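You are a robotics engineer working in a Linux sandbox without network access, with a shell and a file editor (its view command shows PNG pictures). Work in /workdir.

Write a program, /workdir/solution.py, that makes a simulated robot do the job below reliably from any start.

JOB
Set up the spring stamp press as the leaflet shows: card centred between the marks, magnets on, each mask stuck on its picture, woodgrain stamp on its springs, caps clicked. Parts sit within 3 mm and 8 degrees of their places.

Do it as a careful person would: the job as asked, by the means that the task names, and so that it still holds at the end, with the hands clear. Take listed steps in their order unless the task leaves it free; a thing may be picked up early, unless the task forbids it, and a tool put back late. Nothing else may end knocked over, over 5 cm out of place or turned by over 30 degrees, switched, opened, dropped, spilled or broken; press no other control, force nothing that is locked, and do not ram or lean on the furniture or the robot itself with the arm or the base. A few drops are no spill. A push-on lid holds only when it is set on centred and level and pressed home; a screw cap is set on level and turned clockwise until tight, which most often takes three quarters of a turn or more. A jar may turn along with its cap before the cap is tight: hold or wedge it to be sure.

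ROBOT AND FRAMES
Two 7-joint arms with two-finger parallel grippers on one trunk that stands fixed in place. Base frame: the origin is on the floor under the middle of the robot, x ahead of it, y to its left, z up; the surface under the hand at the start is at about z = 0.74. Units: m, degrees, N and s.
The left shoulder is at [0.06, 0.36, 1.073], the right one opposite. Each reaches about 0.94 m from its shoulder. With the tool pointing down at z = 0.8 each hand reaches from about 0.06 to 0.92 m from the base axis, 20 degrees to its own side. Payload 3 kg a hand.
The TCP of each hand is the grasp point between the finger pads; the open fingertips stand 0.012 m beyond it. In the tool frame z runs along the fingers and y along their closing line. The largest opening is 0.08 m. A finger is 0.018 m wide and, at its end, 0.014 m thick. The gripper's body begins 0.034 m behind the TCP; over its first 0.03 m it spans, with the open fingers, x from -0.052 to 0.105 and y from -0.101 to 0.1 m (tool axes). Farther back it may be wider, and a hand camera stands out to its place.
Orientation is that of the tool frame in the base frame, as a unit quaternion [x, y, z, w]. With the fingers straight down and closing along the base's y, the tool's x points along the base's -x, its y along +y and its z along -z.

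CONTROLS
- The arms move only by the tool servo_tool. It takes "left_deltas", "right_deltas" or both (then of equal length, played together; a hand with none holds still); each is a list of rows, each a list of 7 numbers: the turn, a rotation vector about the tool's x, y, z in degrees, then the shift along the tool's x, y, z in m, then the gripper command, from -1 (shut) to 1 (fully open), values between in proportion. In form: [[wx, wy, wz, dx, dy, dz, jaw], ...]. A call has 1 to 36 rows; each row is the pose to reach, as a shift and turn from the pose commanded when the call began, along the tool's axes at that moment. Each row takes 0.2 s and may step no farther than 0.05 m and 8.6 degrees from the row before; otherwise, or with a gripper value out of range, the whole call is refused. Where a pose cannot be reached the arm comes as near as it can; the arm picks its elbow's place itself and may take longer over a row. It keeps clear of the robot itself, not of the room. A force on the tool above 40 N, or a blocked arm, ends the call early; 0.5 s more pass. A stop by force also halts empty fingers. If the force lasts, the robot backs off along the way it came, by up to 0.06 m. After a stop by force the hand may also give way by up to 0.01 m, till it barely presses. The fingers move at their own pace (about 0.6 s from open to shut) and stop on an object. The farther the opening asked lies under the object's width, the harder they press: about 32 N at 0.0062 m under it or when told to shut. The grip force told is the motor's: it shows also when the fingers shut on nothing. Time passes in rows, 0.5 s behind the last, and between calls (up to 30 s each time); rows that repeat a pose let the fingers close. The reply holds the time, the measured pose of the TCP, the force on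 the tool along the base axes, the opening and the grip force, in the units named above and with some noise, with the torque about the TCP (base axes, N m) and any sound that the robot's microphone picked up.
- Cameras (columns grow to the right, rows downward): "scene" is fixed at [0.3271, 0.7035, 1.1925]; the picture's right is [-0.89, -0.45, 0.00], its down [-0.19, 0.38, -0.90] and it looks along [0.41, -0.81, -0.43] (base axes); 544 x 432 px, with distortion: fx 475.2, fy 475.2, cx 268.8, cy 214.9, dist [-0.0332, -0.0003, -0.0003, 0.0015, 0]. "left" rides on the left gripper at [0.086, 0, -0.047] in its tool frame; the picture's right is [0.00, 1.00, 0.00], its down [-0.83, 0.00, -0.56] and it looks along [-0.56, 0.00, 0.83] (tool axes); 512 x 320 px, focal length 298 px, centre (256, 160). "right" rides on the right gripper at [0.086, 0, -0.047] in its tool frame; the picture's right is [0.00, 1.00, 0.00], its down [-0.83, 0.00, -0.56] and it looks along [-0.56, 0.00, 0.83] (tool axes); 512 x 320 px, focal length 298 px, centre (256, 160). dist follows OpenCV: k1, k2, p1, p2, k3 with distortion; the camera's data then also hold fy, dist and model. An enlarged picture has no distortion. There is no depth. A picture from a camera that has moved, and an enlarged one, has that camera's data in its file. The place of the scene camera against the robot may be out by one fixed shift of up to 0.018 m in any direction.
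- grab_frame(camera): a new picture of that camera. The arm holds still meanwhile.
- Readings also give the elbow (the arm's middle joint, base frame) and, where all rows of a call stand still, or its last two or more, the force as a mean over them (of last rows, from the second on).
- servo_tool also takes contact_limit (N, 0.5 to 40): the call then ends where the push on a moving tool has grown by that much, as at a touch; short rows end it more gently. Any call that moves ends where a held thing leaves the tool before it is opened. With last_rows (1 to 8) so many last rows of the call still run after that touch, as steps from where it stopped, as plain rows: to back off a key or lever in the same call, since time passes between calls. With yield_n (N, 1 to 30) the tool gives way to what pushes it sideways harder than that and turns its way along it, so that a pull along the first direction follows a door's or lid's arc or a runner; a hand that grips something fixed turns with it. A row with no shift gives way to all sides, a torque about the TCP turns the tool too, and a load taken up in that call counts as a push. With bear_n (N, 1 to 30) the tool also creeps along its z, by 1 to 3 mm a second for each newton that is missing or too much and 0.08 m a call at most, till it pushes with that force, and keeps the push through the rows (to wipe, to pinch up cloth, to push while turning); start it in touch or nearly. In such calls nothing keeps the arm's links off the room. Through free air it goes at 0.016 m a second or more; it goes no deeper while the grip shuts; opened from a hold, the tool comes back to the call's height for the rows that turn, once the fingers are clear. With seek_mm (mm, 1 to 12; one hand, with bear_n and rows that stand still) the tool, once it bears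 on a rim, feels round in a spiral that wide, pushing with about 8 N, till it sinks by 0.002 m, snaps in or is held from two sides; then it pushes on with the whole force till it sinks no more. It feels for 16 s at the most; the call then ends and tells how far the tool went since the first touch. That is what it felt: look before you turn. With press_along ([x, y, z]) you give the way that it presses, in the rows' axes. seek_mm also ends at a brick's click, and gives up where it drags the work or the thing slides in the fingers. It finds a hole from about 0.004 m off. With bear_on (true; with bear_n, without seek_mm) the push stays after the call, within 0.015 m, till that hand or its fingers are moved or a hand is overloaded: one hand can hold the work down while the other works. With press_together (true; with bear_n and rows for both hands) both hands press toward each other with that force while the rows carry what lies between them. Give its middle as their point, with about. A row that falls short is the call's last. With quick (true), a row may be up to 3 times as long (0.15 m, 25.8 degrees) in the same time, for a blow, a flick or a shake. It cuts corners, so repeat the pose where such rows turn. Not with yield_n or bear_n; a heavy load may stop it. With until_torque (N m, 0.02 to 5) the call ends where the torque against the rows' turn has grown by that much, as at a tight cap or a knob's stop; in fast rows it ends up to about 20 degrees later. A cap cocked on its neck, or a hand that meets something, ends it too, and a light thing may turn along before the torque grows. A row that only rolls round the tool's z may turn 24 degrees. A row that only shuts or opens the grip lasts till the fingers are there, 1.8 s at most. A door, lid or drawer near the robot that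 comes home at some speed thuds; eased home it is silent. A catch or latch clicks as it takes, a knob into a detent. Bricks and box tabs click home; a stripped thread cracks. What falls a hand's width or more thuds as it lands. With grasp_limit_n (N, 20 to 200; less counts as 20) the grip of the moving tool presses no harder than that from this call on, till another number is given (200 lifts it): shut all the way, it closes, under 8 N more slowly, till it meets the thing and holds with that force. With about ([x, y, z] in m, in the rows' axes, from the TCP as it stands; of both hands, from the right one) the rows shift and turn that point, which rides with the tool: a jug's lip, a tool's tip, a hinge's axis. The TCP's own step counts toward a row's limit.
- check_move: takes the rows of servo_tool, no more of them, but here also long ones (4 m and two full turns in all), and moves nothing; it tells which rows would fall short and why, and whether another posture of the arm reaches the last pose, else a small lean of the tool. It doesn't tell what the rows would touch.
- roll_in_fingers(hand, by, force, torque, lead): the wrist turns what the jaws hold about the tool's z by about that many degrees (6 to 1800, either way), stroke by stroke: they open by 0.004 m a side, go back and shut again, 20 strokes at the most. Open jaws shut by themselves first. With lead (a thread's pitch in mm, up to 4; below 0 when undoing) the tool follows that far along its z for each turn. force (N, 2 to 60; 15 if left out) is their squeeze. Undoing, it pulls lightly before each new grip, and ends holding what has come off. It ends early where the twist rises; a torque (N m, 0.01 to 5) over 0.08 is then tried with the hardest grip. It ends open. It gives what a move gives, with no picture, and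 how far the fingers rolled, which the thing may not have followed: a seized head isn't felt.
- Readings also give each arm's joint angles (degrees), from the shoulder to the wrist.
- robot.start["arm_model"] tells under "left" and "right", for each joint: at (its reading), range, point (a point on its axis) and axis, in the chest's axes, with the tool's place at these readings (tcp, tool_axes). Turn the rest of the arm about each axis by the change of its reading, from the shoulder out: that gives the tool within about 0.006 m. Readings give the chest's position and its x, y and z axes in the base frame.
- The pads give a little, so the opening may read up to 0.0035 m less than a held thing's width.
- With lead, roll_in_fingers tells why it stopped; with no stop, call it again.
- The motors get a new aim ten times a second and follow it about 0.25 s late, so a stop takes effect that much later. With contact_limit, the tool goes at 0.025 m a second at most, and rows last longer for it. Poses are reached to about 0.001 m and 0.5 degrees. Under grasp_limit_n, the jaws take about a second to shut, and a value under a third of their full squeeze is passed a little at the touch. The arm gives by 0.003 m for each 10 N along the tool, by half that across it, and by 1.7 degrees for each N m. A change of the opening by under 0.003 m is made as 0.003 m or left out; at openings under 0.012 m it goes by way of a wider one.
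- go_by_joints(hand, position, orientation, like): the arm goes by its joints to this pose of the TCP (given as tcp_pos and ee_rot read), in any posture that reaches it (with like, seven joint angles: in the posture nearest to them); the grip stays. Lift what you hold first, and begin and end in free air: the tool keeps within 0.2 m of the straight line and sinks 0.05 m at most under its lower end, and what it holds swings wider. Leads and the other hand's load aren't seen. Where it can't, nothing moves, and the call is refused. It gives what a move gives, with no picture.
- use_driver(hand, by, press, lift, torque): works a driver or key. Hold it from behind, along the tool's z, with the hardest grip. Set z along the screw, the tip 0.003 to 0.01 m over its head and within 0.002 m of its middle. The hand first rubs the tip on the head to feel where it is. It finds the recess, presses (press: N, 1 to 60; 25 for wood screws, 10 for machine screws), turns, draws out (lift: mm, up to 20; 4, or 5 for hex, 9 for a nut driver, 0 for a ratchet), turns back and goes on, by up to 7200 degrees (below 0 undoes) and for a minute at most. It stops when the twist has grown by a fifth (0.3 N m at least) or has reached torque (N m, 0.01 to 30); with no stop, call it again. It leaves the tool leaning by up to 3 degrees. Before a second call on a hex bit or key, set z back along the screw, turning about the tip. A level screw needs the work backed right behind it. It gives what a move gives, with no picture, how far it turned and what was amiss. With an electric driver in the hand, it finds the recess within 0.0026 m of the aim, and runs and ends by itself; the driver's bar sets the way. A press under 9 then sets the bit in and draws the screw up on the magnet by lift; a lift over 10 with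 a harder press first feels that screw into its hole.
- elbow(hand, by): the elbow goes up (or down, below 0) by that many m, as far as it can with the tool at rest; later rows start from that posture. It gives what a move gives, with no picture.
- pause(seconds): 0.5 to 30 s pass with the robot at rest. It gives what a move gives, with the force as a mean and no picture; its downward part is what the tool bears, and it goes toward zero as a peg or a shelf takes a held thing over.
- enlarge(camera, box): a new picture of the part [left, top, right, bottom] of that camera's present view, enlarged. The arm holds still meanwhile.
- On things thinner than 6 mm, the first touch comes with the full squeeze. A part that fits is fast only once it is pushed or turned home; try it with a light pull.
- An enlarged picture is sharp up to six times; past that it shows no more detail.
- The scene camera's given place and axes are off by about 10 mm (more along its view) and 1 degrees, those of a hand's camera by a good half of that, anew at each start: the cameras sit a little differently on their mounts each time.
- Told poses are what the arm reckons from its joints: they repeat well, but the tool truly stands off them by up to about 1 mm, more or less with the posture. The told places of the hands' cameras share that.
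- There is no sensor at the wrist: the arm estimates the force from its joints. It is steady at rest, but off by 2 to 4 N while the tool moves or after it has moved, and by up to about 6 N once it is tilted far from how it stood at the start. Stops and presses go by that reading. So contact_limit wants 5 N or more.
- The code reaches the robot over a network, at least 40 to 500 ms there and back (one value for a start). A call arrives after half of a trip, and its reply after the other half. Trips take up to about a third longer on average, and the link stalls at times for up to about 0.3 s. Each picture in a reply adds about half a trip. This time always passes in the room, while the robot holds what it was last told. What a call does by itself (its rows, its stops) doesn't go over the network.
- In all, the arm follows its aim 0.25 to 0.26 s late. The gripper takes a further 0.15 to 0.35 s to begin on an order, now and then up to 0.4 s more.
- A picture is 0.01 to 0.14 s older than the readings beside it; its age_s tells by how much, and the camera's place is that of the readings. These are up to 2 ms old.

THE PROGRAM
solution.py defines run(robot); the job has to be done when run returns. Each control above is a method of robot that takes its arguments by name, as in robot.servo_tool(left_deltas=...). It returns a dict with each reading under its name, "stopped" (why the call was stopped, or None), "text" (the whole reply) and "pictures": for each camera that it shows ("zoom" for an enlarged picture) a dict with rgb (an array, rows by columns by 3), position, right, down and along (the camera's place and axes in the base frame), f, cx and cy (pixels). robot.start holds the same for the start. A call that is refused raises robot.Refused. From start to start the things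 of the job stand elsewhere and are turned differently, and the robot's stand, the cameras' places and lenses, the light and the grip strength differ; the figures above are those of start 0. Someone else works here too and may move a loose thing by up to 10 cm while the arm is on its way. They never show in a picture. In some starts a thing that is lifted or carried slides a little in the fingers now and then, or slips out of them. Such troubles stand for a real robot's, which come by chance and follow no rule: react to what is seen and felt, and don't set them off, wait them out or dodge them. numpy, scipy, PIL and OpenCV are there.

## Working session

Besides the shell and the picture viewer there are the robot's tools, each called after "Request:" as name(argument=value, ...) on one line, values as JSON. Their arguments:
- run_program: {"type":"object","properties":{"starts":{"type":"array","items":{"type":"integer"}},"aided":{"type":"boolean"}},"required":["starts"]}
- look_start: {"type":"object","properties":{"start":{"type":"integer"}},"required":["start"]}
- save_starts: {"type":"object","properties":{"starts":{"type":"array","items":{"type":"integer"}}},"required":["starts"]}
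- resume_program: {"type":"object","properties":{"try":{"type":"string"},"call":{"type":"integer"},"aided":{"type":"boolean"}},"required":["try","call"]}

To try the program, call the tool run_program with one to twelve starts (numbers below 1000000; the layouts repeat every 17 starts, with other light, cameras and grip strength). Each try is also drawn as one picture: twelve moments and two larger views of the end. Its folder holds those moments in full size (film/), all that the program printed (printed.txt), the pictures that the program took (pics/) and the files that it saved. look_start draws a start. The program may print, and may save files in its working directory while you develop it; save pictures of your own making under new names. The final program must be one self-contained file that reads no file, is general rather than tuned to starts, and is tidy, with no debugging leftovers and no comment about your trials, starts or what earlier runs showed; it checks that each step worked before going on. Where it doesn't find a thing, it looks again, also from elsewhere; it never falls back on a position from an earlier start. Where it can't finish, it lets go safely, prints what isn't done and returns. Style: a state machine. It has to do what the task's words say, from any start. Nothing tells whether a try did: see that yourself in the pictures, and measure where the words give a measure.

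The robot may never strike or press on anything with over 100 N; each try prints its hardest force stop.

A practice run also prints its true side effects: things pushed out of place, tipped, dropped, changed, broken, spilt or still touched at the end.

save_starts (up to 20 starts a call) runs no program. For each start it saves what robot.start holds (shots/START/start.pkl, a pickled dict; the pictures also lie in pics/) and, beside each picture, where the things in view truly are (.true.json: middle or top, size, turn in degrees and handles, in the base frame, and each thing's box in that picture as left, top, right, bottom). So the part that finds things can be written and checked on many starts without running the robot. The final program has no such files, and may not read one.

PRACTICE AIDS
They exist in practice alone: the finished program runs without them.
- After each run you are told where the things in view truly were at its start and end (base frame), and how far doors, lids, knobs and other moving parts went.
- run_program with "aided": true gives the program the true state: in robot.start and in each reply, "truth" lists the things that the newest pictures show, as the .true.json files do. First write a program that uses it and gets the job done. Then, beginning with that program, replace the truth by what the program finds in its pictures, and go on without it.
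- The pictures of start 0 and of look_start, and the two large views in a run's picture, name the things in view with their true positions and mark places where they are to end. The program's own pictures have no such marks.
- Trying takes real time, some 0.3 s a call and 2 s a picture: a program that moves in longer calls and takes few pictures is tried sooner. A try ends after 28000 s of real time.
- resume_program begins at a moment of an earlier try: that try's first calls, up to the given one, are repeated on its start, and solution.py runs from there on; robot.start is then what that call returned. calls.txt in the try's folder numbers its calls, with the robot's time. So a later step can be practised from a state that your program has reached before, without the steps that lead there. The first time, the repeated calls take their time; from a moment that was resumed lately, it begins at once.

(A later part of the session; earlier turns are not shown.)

```bash
cd /workdir && sed -n '/far spring/,$p' runs/047_start0/log.txt | cut -c1-230 | head -30; awk '$1>=185 && $1<=205' runs/047_start0/joints.txt | sed -E 's/\| \[[^|]*\|/|/' | cut -c1-170; sed -n '/far spring/,$p' runs/047_start2/log.txt | cut -c1-230 | grep -v "feel short" 
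```

```text
 232 #134 find:far spring (750.0 -293.9 739.2 | 0.0 t0.0) err(4.0 -0.9 -8.8 y0.0 t0/0)
 247 #143   pick (745.9 -292.4 747.7 | 0.0 t0.0) err(-0.1 -0.4 -30.3 y0.0 t0/0) op 0.0134 hand yaw 45 tilt 15 
 251 #145 !! carry:far spring Trouble('DROP at [ 0.749 -0.192  0.828]')
 257 #151   check None None card (-0.1 -0.9 1.0 | 0.6 t0.0) press (660.0 39.0 755.3 | -93.1 t0.0) -> find
 271 #161 find:far spring (727.3 -240.2 742.2 | 0.0 t0.0) err(1.3 1.8 -5.8 y0.0 t0/0)
 284 #167   pick (725.8 -242.4 747.9 | 0.0 t0.0) err(-0.2 -0.4 -30.1 y0.0 t0/0) op 0.0134 hand yaw 15 tilt 15 
 288 #169   held (-0.6 -0.5 -0.3 | 0.0 t0.2) err(-0.2 -0.4 0.0 y0.0 t0/0) op 0.0134 conf (0.1 0.2 0.0 | -0.0 t0.0) 1.00
 296 #172     feel short 0.7  [0.7, -2.4, 1.2]
 302 #178   check (0.0 0.0 0.0 | -0.0 t0.0) err(-0.2 -0.1 -0.7 y0.0 t0/0) card (-0.0 -0.9 1.0 | 0.6 t0.0) press (659.9 39.3 755.3 | -93.1 t0.0) -> begin
 305 #182 find:near spring (796.3 -235.5 750.1 | 180.0 t90.0) err(-3.1 0.8 3.1 y0.0 t90/90)
 332 #193     feel short 5.9  [1.1, -1.6, 0.5]
 334 #195 STAND (797.8 -234.0 750.1 | 180.0 t90.0) [-0.71  0.7   0.  ] (760.0 34.0 768.0 y-56.0 t0) (430.0 -121.0 747.0 y-57.0 t90) -> find
 338 #198 find:near spring (442.8 -113.4 750.1 | 180.0 t90.0) err(-1.2 -0.1 3.1 y0.0 t90/90)
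 345 #201     STOP stopped in row 1 (right hand): the arm was blocked (forearm on something outside); the commanded pose is now the measured one
 345 #201 !! stand_up:near spring Trouble('the right arm was stopped: stopped in row 1 (right hand): the arm was blocked (forearm on something outside); the commanded pose is now the measured one')
 347 #203     STOP stopped in row 2 (right hand): the arm was blocked (forearm on something outside); the commanded pose is now the measured one
 347 #203 !! recover:near spring Trouble('the right arm was stopped: stopped in row 2 (right hand): the arm was blocked (forearm on something outside); the commanded pose is now the measured one')
 349 #205     STOP stopped in row 2 (right hand): the arm was blocked (forearm on something outside); the commanded pose is now the measured one
 349 #205 !! recover:near spring Trouble('the right arm was stopped: stopped in row 2 (right hand): the arm was blocked (forearm on something outside); the commanded pose is now the measured one')
 352 #207     STOP stopped in row 2 (right hand): the arm was blocked (forearm on something outside); the commanded pose is now the measured one
 352 #207 !! recover:near spring Trouble('the right arm was stopped: stopped in row 2 (right hand): the arm was blocked (forearm on something outside); the commanded pose is now the measured one')
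 354 #209     STOP stopped in row 2 (right hand): the arm was blocked (forearm on something outside); the commanded pose is now the measured one
 354 #209 !! recover:near spring Trouble('the right arm was stopped: stopped in row 2 (right hand): the arm was blocked (forearm on something outside); the commanded pose is now the measured one')
 357 #211     STOP stopped in row 2 (right hand): the arm was blocked (forearm on something outside); the commanded pose is now the measured one
 357 #211 !! recover:near spring Trouble('the right arm was stopped: stopped in row 2 (right hand): the arm was blocked (forearm on something outside); the commanded pose is now the measured one')
 361 #214     STOP stopped in row 4 (right hand): the arm was blocked (forearm on something outside); the commanded pose is now the measured one
 361 #214 END real 440 ['near spring', 'stamp bar', 'far cap', 'near cap'] card 1.0/1 mag 1.2 1.0
185 stand_up:near spring | [0.3491, -0.3228, 1.2201] [6.1, 48.7, 4.4, 89.5, 10.9, 30.2, -45.4]
187 stand_up:near spring | [0.3561, -0.323, 1.2058] [5.9, 51.4, 4.5, 88.1, 10.8, 29.1, -45.7]
188 stand_up:near spring | [0.3641, -0.3219, 1.188] [5.8, 54.9, 4.8, 86.3, 10.7, 27.3, -46.1]
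189 stand_up:near spring | [0.3638, -0.322, 1.187] [5.8, 54.9, 4.8, 86.3, 10.8, 27.3, -46.1]
190 stand_up:near spring | [0.356, -0.3232, 1.2072] [5.8, 51.2, 4.7, 88.2, 10.5, 29.1, -45.5]
191 stand_up:near spring | [0.238, -0.3359, 1.3461] [-7.9, 20.3, 35.5, 146.7, 11.1, 18.6, -107.1]
192 stand_up:near spring | [0.2619, -0.332, 1.3281] [-4.2, 25.5, 31.0, 145.6, 7.4, 14.7, -105.7]
193 stand_up:near spring | [0.276, -0.3289, 1.3161] [-2.4, 28.5, 28.9, 144.6, 6.0, 12.7, -105.1]
194 stand_up:near spring | [0.275, -0.3288, 1.317] [-2.5, 28.4, 28.9, 144.7, 6.0, 12.7, -105.1]
195 stand_up:near spring | [0.238, -0.3369, 1.3461] [-8.0, 20.3, 35.5, 146.9, 9.7, 18.6, -106.1]
196 find:near spring | [0.1581, -0.3081, 1.3799] [12.7, 5.5, 20.8, 136.5, -2.3, 53.3, 2.6]
199 stand_up:near spring | [0.1491, -0.3111, 1.383] [12.9, 3.7, 19.9, 155.3, -6.2, 16.3, 9.7]
201 stand_up:near spring | [0.215, -0.4251, 1.353] [-51.3, 24.3, 76.3, 151.1, -55.3, 28.5, 44.1]
202 recover:near spring | [0.215, -0.4251, 1.353] [-51.3, 24.3, 76.3, 151.0, -55.3, 28.5, 44.0]
203 recover:near spring | [0.192, -0.439, 1.3611] [-63.3, 24.4, 90.1, 151.8, -49.8, 32.6, 40.1]
204 recover:near spring | [0.1918, -0.44, 1.3611] [-63.3, 24.4, 90.1, 151.8, -49.8, 32.6, 40.1]
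205 recover:near spring | [0.1918, -0.44, 1.3611] [-63.4, 24.4, 90.3, 151.8, -49.7, 32.7, 40.1]
 291 #146 find:far spring (840.1 -350.2 742.7 | 0.0 t0.0) err(3.1 -0.2 -5.3 y0.0 t0/0)
 306 #153   pick (836.7 -350.3 747.3 | 0.0 t0.0) err(-0.3 -0.3 -30.7 y0.0 t0/0) op 0.0134 hand yaw 15 tilt 20 
 311 #155 !! carry:far spring Trouble('DROP at [ 0.816 -0.143  0.828]')
 320 #161   check None None card (-1.5 -1.0 1.0 | 0.4 t0.0) press (704.6 -5.9 755.6 | -91.8 t0.0) -> find
 333 #169 find:far spring (817.8 -293.7 746.3 | 0.0 t0.0) err(0.8 0.3 -1.7 y0.0 t0/0)
 349 #176   pick (817.2 -294.4 747.8 | 0.0 t0.0) err(0.2 0.6 -30.2 y0.0 t0/0) op 0.0134 hand yaw 0 tilt 20 
 353 #178   held (-0.2 0.5 -0.3 | -0.0 t0.2) err(0.1 0.8 -0.4 y0.0 t0/0) op 0.0134 conf (0.2 -0.2 0.0 | 0.1 t0.0) 1.00
 371 #188   check (0.0 0.0 0.0 | -0.0 t0.0) err(-0.5 -0.4 -0.4 y0.0 t0/0) card (-1.5 -1.0 1.0 | 0.4 t0.0) press (704.6 -6.2 755.6 | -91.9 t0.0) -> begin
 377 #193 find:near spring (887.4 -201.1 750.4 | -135.0 t90.0) err(-2.7 -1.3 3.4 y0.0 t90/90)
 382 #195 STAND (883.6 -221.5 736.1 | 0.0 t0.0) [0. 0. 1.] (805.0 -9.0 768.0 y-52.0 t0) (885.0 -215.0 747.0 y164.0 t90) -> pick
 389 #197 !! pick:near spring Trouble('the near spring is no longer where it was')
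 398 #203   check None None card (-1.7 -1.0 1.0 | 0.4 t0.0) press (704.4 -6.3 755.6 | -91.9 t0.0) -> find
 402 #206 find:near spring (887.8 -203.0 750.4 | -135.0 t90.0) err(-1.6 -3.4 3.4 y0.0 t90/90)
 418 #213 !! stand_up:near spring Trouble('the fingers did not shut on the spring')
 426 #219   check None None card (-1.5 -0.9 1.0 | 0.4 t0.0) press (704.5 -6.1 755.6 | -91.8 t0.0) -> find
 430 #222 find:near spring (878.3 -196.5 750.4 | -135.0 t90.0) err(-3.4 1.6 3.4 y0.0 t90/90)
 459 #234 STAND (878.3 -196.5 750.4 | -135.0 t90.0) [-0.1  -0.99  0.  ] (805.0 -9.0 768.0 y-52.0 t0) (475.0 -164.0 747.0 y113.0 t90) -> find
 496 #260 find:near spring (458.9 -168.1 750.4 | 0.0 t90.0) err(-1.3 2.0 3.4 y0.0 t90/90)
 532 #275 STAND (457.4 -172.6 750.4 | 45.0 t90.0) [0.91 0.41 0.  ] (805.0 -9.0 768.0 y-52.0 t0) (474.0 -45.0 747.0 y-53.0 t90) -> find
 535 #279 find:near spring (459.3 -52.8 750.4 | 90.0 t90.0) err(-0.8 0.1 3.4 y0.0 t90/90)
 565 #292 STAND (484.0 -37.2 750.4 | 180.0 t90.0) [-0.81 -0.59  0.  ] (805.0 -9.0 768.0 y-52.0 t0) (473.0 -48.0 756.0 y-69.0 t0) -> find
 568 #295 find:near spring (473.4 -48.8 738.5 | 0.0 t0.0) err(0.4 -0.8 -1.5 y0.0 t0/0)
 583 #301   pick (472.6 -48.6 740.3 | 0.0 t0.0) err(-0.4 -0.6 -29.7 y0.0 t0/0) op 0.0134 hand yaw 30 tilt -10 
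 586 #303   held (-0.3 -0.3 -0.3 | 0.1 t0.3) err(-1.0 -0.4 0.0 y0.0 t0/0) op 0.0134 conf (-0.0 -0.3 0.0 | -0.0 t0.0) 0.89
 603 #312   check (0.0 0.0 0.0 | -0.0 t0.0) err(-0.5 -1.0 -0.4 y0.0 t0/0) card (-1.6 -0.9 1.0 | 0.4 t0.0) press (704.4 -6.2 755.6 | -91.8 t0.0) -> begin
 613 #320 AUDIT []
 617 #323 find:stamp bar (549.4 -281.6 740.9 | 4.0 t1.3) err(1.0 -0.5 -2.6 y0.0 t1/0)
 632 #330   pick (549.0 -281.6 741.8 | 4.0 t1.0) err(0.7 0.5 -31.7 y-0.0 t1/0) op 0.0291 hand yaw -26 tilt 1 
 636 #332   held (0.5 -0.1 1.4 | 0.1 t0.3) err(0.3 0.4 -1.2 y-179.9 t0/1) op 0.0291 conf (-0.2 0.1 0.0 | -0.0 t0.0) 0.89
 652 #341   check (0.8 -0.4 1.8 | 0.1 t0.2) err(-1.0 -0.8 1.2 y-179.8 t0/0) card (-1.5 -0.9 1.0 | 0.4 t0.0) press (704.3 -6.0 755.6 | -91.9 t0.0) -> begin
 656 #344 find:far cap (744.7 -304.4 745.0 | 0.0 t0.0) err(0.7 -0.4 -3.0 y0.0 t0/0)
 669 #350   pick (744.2 -304.2 746.6 | 0.0 t0.0) err(0.2 -0.2 -31.4 y0.0 t0/0) op 0.0165 hand yaw 0 tilt 15 
 674 #352 !! carry:far cap Trouble('DROP at [ 0.78  -0.128  0.827]')
 682 #358   check None None card (-1.5 -0.9 1.0 | 0.4 t0.0) press (704.4 -6.0 755.6 | -91.8 t0.0) -> find
 688 #363 find:far cap (755.5 -101.7 756.6 | -101.8 t90.0) err(-1.5 -3.2 7.6 y0.0 t90/89)
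 703 #370 !! stand_up:far cap Trouble('the fingers met something on their way to the far cap')
 711 #376   check None None card (-1.6 -0.9 1.0 | 0.4 t0.0) press (704.3 -6.1 755.6 | -91.9 t0.0) -> find
 714 #379 find:far cap (742.8 -108.7 756.6 | 45.0 t90.0) err(-4.0 4.6 7.6 y0.0 t90/89)
 732 #386 !! stand_up:far cap Trouble('the fingers met something on their way to the far cap')
 741 #392   check None None card (-1.6 -0.9 1.0 | 0.4 t0.0) press (704.6 -6.1 755.6 | -91.9 t0.0) -> finish
 748 #394     STOP stopped in row 14 (right hand): the arm was blocked; the commanded pose is now the measured one
 748 #394 END real 882 ['far cap', 'near cap'] card 1.4/1 mag 1.6 1.2
```

```bash
cd /workdir && sed -n '/find:small/,$p' runs/047_start22/log.txt | cut -c1-200 | grep -v -E "spring|cap|stamp" | head -40; for r in runs/047_start{22,33,28,11,14,16,26,13,5}; do echo "== ${r#runs/047_}: "; awk '/find:/{n=$3" "$4} /  pick/{op=$0; sub(/.*op /,"",op)} /  check/{if (n~/mask|acorn|magnet/) {l=$0; sub(/.*check /,"",l); sub(/card \(.*->/,"->",l); print n, l, "| op", op}}' $r/log.txt | sed -E 's/ t0.0\)/)/; s/ t0\/0//; s/hand yaw//; s/find://' | cut -c1-130; done
```

```text
 468 #274 find:small acorn mask (744.9 218.0 747.3 | -70.5 t0.0) err(-1.1 1.0 -0.7 y0.5 t0/0)
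 480 #280   pick (744.3 218.2 747.3 | -69.1 t0.0) err(-0.7 1.2 -29.7 y-0.1 t0/0) op 0.0006 hand yaw -69 tilt 5 
 483 #282   held (0.7 -0.2 -0.0 | 0.1 t0.0) err(-0.3 1.5 -0.5 y0.3 t0/0) op 0.0006 conf (-0.2 -0.1 0.0 | -0.1 t0.0) 1.00
 489 #284     feel short 4.1  [0.7, 0.2, 1.4]
 496 #289     feel short 0.7  [1.3, 1.0, 1.2]
 523 #303   check (0.7 -0.7 0.0 | -4.7 t0.0) err(-0.7 2.1 -0.1 y-4.5 t0/0) card (-1.2 -1.4 1.0 | 0.5 t0.0) press (665.9 47.8 755.3 | -88.3 t0.0) -> begin
 526 #306 find:large acorn mask (737.0 277.4 747.3 | -95.4 t0.0) err(-1.0 0.4 -0.7 y0.6 t0/0)
 537 #313   pick (738.3 277.2 744.1 | -95.6 t0.0) err(0.3 0.2 -33.9 y0.4 t0/0) op 0.0117 hand yaw -5 tilt -20 
 540 #315   held (-0.2 0.6 0.9 | -0.1 t0.1) err(1.5 0.7 -2.9 y0.5 t0/0) op 0.0117 conf (0.6 -0.5 0.0 | -0.1 t0.0) 0.85
 546 #317     feel short 1.7  [1.3, -0.9, 5.8]
 555 #322     feel short 0.2  [1.3, 0.1, 1.3]
 580 #336   check (-0.8 -0.7 0.0 | -0.9 t0.0) err(0.9 -0.2 -0.1 y-0.9 t0/0) card (-1.5 -1.8 1.0 | 0.3 t0.0) press (665.7 47.9 755.3 | -88.3 t0.0) -> begin
 603 #348   pick (699.3 -330.7 747.3 | 0.0 t0.0) err(-0.7 -0.7 -31.7 y0.0 t0/0) op 0.0135 hand yaw 0 tilt 15 
 608 #350   held (-0.1 -0.2 0.5 | 0.0 t0.2) err(-0.2 -0.3 -2.0 y0.0 t0/0) op 0.0135 conf (0.8 -0.7 0.0 | -0.1 t0.0) 1.00
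 616 #354     feel short 0.5  [0.5, -0.4, 1.6]
 624 #360   check (0.0 0.0 0.0 | -0.0 t0.0) err(-0.2 -0.8 -0.9 y0.0 t0/0) card (-1.5 -1.9 1.0 | 0.3 t0.0) press (665.8 46.3 755.1 | -88.4 t0.0) -> begin
 639 #369   pick (727.2 -284.3 747.7 | 0.0 t0.0) err(-0.8 -0.3 -30.3 y0.0 t0/0) op 0.0135 hand yaw 0 tilt -10 
 644 #371   held (0.0 -0.2 -0.1 | -0.1 t0.1) err(0.3 -0.5 -0.3 y0.0 t0/0) op 0.0135 conf (0.1 -0.3 0.0 | 0.0 t0.0) 0.93
 652 #374     feel short 0.8  [-0.7, 0.6, 3.2]
 656 #378   card (-1.6 -1.8 1.0 | 0.3 t0.0) press (665.7 46.4 755.1 | -88.3 t0.0) -> centre
 664 #383     feel short 6.3  [-0.3, 1.2, 3.6]
 675 #391   check (0.0 0.0 0.0 | -0.0 t0.0) err(-1.2 -1.4 -0.9 y0.0 t0/0) card (-1.4 -0.2 1.0 | -0.2 t0.0) press (665.8 46.5 755.1 | -88.4 t0.0) -> begin
 694 #409 AUDIT ['large acorn mask']
 741 #443 !! find:large acorn mask Trouble('it is nowhere to be seen')
 748 #449   check (-0.8 -0.5 0.0 | -1.1 t0.0) err(1.7 -0.1 -0.1 y-1.5 t0/0) card (-1.3 -0.2 1.0 | -0.2 t0.0) press (665.6 47.9 755.3 | -88.3 t0.0) -> begin
 768 #467 AUDIT []
 790 #479   pick (692.0 -121.7 759.5 | 97.6 t0.4) err(0.0 -0.6 -31.0 y179.6 t0/0) op 0.0291 hand yaw 38 tilt -0 
 794 #481   held (0.0 -0.7 -1.2 | -0.1 t0.2) err(0.2 0.2 -2.0 y-0.3 t0/0) op 0.0291 conf (0.5 0.3 0.0 | -0.1 t0.0) 0.71
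 800 #484     feel short 0.3  [-0.1, -0.4, 1.1]
 808 #490   check (-0.3 -0.5 0.8 | 0.2 t0.2) err(-0.9 -0.2 -0.3 y-0.2 t0/0) card (-1.3 -0.1 1.0 | -0.2 t0.0) press (665.6 46.5 755.1 | -88.4 t0.0) -> begin
 822 #499   pick (680.4 -255.8 746.8 | 0.0 t0.0) err(-0.6 -0.8 -31.2 y0.0 t0/0) op 0.0174 hand yaw 15 tilt 15 
 826 #501   held (-0.3 0.6 0.2 | 0.2 t0.1) err(-0.3 -0.5 -0.8 y0.0 t0/0) op 0.0174 conf (0.9 -0.7 0.0 | -0.1 t0.0) 0.81
 832 #503     feel short 11.3  [0.3, 1.3, 3.6]
 835 #504     feel short 20.0 snap [2.7, 3.5, 4.0]
 843 #510   check (0.2 -0.5 1.5 | 0.0 t0.0) err(-1.0 -1.3 0.6 y0.0 t0/0) card (-1.4 -0.1 1.0 | -0.2 t0.0) press (665.5 46.2 755.1 | -88.4 t0.0) -> begin
 858 #520   pick (648.1 -317.0 746.5 | 0.0 t0.0) err(-0.9 -1.0 -31.5 y0.0 t0/1) op 0.0168 hand yaw 0 tilt -5 
 863 #522   held (0.4 0.6 0.6 | 0.1 t0.1) err(-0.3 0.1 -0.7 y0.0 t0/1) op 0.0168 conf (0.5 0.1 0.0 | -0.1 t0.0) 0.84
 869 #524     feel short 11.3  [-0.4, -0.5, 2.9]
 871 #525     feel short 20.0 snap [0.0, 0.3, 1.1]
 878 #531   check (-0.2 0.2 -0.2 | -0.0 t0.0) err(-0.1 -0.3 -1.1 y0.0 t0/0) card (-1.3 -0.1 1.0 | -0.3 t0.0) press (665.7 46.3 755.1 | -88.4 t0.0) -> finish
== start22: 
far magnet (-0.6 -0.7 0.0 | 0.0) err(-0.3 -0.5 -0.9 y0.0 t0/1) -> begin | op 0.0123  15 tilt 10 
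near magnet None None -> find | op 0.0123  15 tilt 10 
near magnet (0.6 -0.8 0.0 | 0.0) err(-0.9 -0.7 -0.9 y0.0) -> begin | op 0.0123  15 tilt -0 
maple mask (0.1 -0.7 0.0 | -0.3) err(-0.9 1.8 -0.1 y-0.4) -> begin | op 0.0117  -11 tilt 5 
beech mask (-0.3 -0.8 0.0 | -0.6) err(-0.5 1.5 -0.1 y0.4) -> begin | op 0.0117  20 tilt 0 
birch mask (1.2 0.3 0.0 | 0.3) err(-0.6 0.9 -0.1 y0.3) -> begin | op 0.0009  -75 tilt 10 
small acorn (0.7 -0.7 0.0 | -4.7) err(-0.7 2.1 -0.1 y-4.5) -> begin | op 0.0006  -69 tilt 5 
large acorn (-0.8 -0.7 0.0 | -0.9) err(0.9 -0.2 -0.1 y-0.9) -> begin | op 0.0117  -5 tilt -20 
== start33: 
far magnet (-1.3 -1.1 0.0 | 0.0) err(-1.1 0.0 -0.4 y0.0) -> begin | op 0.0122  15 tilt 15 
near magnet (-0.5 0.4 0.0 | -0.0) err(-0.3 0.5 -1.4 y0.0) -> begin | op 0.0119  0 tilt -0 
maple mask (0.1 -0.7 0.0 | -0.3) err(0.5 1.5 0.3 y-0.1) -> begin | op 0.0115  -24 tilt 5 
beech mask (-0.2 -0.9 0.0 | -0.4) err(0.7 0.9 0.3 y0.7) -> begin | op 0.0115  7 tilt 0 
birch mask (0.4 -0.2 0.0 | -0.2) err(-0.3 1.1 0.3 y0.1) -> begin | op 0.0007  -78 tilt 10 
small acorn (0.6 0.1 0.0 | -0.8) err(0.4 1.6 0.3 y-0.5) -> begin | op 0.0007  -88 tilt 5 
large acorn (-0.4 -0.2 0.0 | -0.3) err(0.1 1.0 0.3 y0.9) -> begin | op 0.0112  -24 tilt -15 
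== start28: 
far magnet (-1.5 -2.0 0.0 | -0.0) err(-1.0 0.1 -1.1 y0.0) -> pick | op 0.0116  -0 tilt 0 
far magnet (0.5 -1.3 0.0 | -0.0) err(-1.6 -0.2 -1.1 y0.0) -> begin | op 0.0122  92 tilt -0 
near magnet (-0.4 0.2 0.0 | -0.0) err(-0.5 -0.9 -1.1 y0.0 t0/1) -> begin | op 0.0122  30 tilt 0 
maple mask (-0.1 1.6 0.0 | -0.2) err(0.2 1.0 0.8 y-0.2) -> begin | op 0.0116  -17 tilt 15 
beech mask (-0.6 -1.2 0.0 | 0.1) err(-0.1 -0.4 0.8 y0.1) -> begin | op 0.0116  13 tilt 5 
birch mask (0.1 -0.2 0.0 | 0.1) err(-0.3 -0.0 0.8 y0.2) -> begin | op 0.0007  -81 tilt 15 
small acorn (-0.1 0.4 0.0 | -0.0) err(0.3 0.9 0.8 y-0.0) -> begin | op 0.0007  -77 tilt 5 
large acorn (-0.6 -0.1 0.0 | -1.9) err(0.6 -0.4 0.8 y-0.9) -> begin | op 0.0003  -112 tilt 20 
== start11: 
far magnet (-0.1 -1.0 0.0 | -0.0) err(-1.1 -0.1 0.1 y0.0) -> begin | op 0.0118  -0 tilt -0 
near magnet (-0.6 -1.6 0.0 | 0.0) err(-1.1 -0.3 -0.9 y0.0) -> begin | op 0.0122  30 tilt -0 
maple mask (-0.0 0.0 0.0 | -0.1) err(0.7 0.7 0.2 y-0.0) -> begin | op 0.0114  -17 tilt 15 
beech mask (0.2 0.0 0.0 | 0.2) err(-0.0 -0.4 0.2 y1.2) -> begin | op 0.0114  13 tilt 10 
birch mask (0.6 1.1 0.0 | 0.4) err(0.7 -0.1 0.2 y0.4) -> begin | op 0.0006  -41 tilt 10 
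small acorn (0.0 0.4 0.0 | 1.3) err(0.9 0.1 0.2 y1.4) -> begin | op 0.0008  -75 tilt 5 
large acorn (-0.1 -0.8 0.0 | 1.6) err(1.3 -0.3 0.2 y2.6) -> begin | op 0.0008  -101 tilt -25 
== start14: 
far magnet (-0.5 -0.4 0.0 | -0.0) err(-0.7 1.0 -0.8 y0.0) -> begin | op 0.0122  15 tilt -0 
near magnet (-1.2 -0.5 0.0 | -0.0) err(-0.3 0.5 -0.8 y0.0) -> begin | op 0.0122  -0 tilt -0 
maple mask (-0.2 -2.0 0.0 | -0.8) err(-0.2 1.3 0.8 y-0.1) -> pick | op 0.0115  -28 tilt 5 
maple mask (0.2 1.2 0.0 | -0.4) err(0.0 0.5 0.8 y0.2) -> begin | op 0.0115  2 tilt 5 
beech mask (-0.4 -0.0 0.0 | 0.3) err(-0.3 0.3 0.8 y1.0) -> begin | op 0.0115  2 tilt -0 
birch mask (-0.5 -0.1 0.0 | 0.3) err(-0.5 -0.1 0.8 y0.1) -> begin | op 0.0006  -57 tilt 10 
small acorn (-0.9 0.3 0.0 | 4.8) err(-1.6 1.1 0.8 y4.4) -> begin | op 0.0006  -97 tilt 5 
large acorn (-0.3 -0.1 0.0 | 0.4) err(0.2 -0.2 0.8 y0.9) -> begin | op 0.0115  -31 tilt -10 
== start16: 
far magnet (-1.9 -2.1 0.0 | -0.0) err(-1.7 0.0 0.4 y0.0) -> pick | op 0.012  15 tilt 10 
far magnet (-1.0 -1.5 0.0 | 0.0) err(-1.4 -0.2 -0.6 y0.0) -> begin | op 0.012  89 tilt 10 
near magnet (-0.4 0.3 0.0 | 0.0) err(-0.8 0.3 -0.6 y0.0) -> begin | op 0.012  -0 tilt 0 
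maple mask (-0.3 0.3 0.0 | -0.4) err(-0.8 -0.0 0.7 y-0.4) -> begin | op 0.0115  -24 tilt 5 
beech mask (-0.3 -0.4 0.0 | 0.1) err(0.3 -0.2 0.7 y1.1) -> begin | op 0.0115  7 tilt 0 
birch mask (-0.3 -0.7 0.0 | 0.1) err(-0.2 -0.8 0.7 y2.1) -> begin | op 0.0005  -79 tilt 10 
small acorn (-0.3 0.5 0.0 | 0.1) err(-1.3 0.6 0.7 y-0.8) -> begin | op 0.0002  -93 tilt 5 
large acorn (-0.1 0.1 0.0 | 1.3) err(-0.7 -0.0 0.7 y1.4) -> begin | op 0.0005  -118 tilt 20 
== start26: 
far magnet None None -> find | op 0.0  -82 tilt 0 
far magnet (0.3 -0.9 0.0 | -0.0) err(0.2 0.4 -0.5 y0.0) -> begin | op 0.0122  -30 tilt 0 
near magnet (-0.3 -0.5 0.0 | 0.0) err(-0.2 -0.3 -0.5 y0.0) -> begin | op 0.0122  0 tilt -0 
maple mask (0.1 0.2 0.0 | 0.4) err(-0.8 -0.6 0.1 y0.2) -> begin | op 0.0116  156 tilt -20 
beech mask (-0.3 0.2 0.0 | -0.5) err(0.1 0.1 0.1 y0.7) -> begin | op 0.0116  6 tilt 15 
birch mask (-0.6 -0.1 0.0 | 0.1) err(-0.2 -0.4 0.1 y0.2) -> begin | op 0.0003  0 tilt 10 
small acorn (0.1 0.3 0.0 | 2.2) err(-0.2 0.5 0.1 y2.5) -> begin | op 0.0007  -85 tilt 5 
== start13: 
far magnet (-0.3 -0.6 0.0 | 0.0) err(-1.0 0.4 -0.6 y0.0) -> begin | op 0.0122  15 tilt 20 
near magnet None None -> find | op 0.0122  15 tilt -0 
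near magnet (-0.0 0.3 0.0 | 0.0) err(-0.7 -0.3 -0.6 y0.0) -> begin | op 0.0122  15 tilt -0 
maple mask (0.4 -1.2 0.0 | -1.1) err(-1.5 2.3 -0.1 y0.3) -> begin | op 0.0113  -11 tilt 15 
== start5: 
far magnet (1.0 -0.5 0.0 | -0.0) err(0.6 -0.6 -0.2 y0.0) -> begin | op 0.012  15 tilt 10 
near magnet (0.4 -0.4 0.0 | 0.0) err(-0.0 -1.0 -0.2 y0.0) -> begin | op 0.012  15 tilt -0 
maple mask (0.5 -1.2 0.0 | -0.5) err(-0.5 -0.6 0.3 y-0.1) -> begin | op 0.0115  -10 tilt 5 
beech mask (-0.8 0.2 0.0 | -0.1) err(-0.4 -0.7 0.3 y0.4) -> begin | op 0.0115  20 tilt 0 
birch mask (1.6 0.6 0.0 | 0.3) err(-0.2 -0.3 0.3 y0.6) -> begin | op 0.0007  -76 tilt 15 
small acorn (0.6 0.1 0.0 | -1.1) err(0.3 -0.1 0.3 y-1.3) -> begin | op 0.0005  -69 tilt 5 
```

```bash
cd /workdir; wc -l src/*.py; cat build
```

```text
   23 src/10_head.py
  102 src/20_geometry.py
  284 src/30_seeing.py
  386 src/40_things.py
   60 src/50_calibration.py
  103 src/55_bench.py
  329 src/60_arm.py
  462 src/70_steps.py
  325 src/80_job.py
 2074 total
#!/bin/sh
cd /workdir; python3 - "$@" <<'P'
import glob,sys
t='\n\n'.join(open(f).read().rstrip('\n')+'\n' for f in sorted(glob.glob('src/*.py')))
open('sol.py','w').write(t)
for f in sys.argv[1:]: t+='\n\n'+open(f).read()
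open('solution.py','w').write(t); compile(t,'solution.py','exec')
P
```

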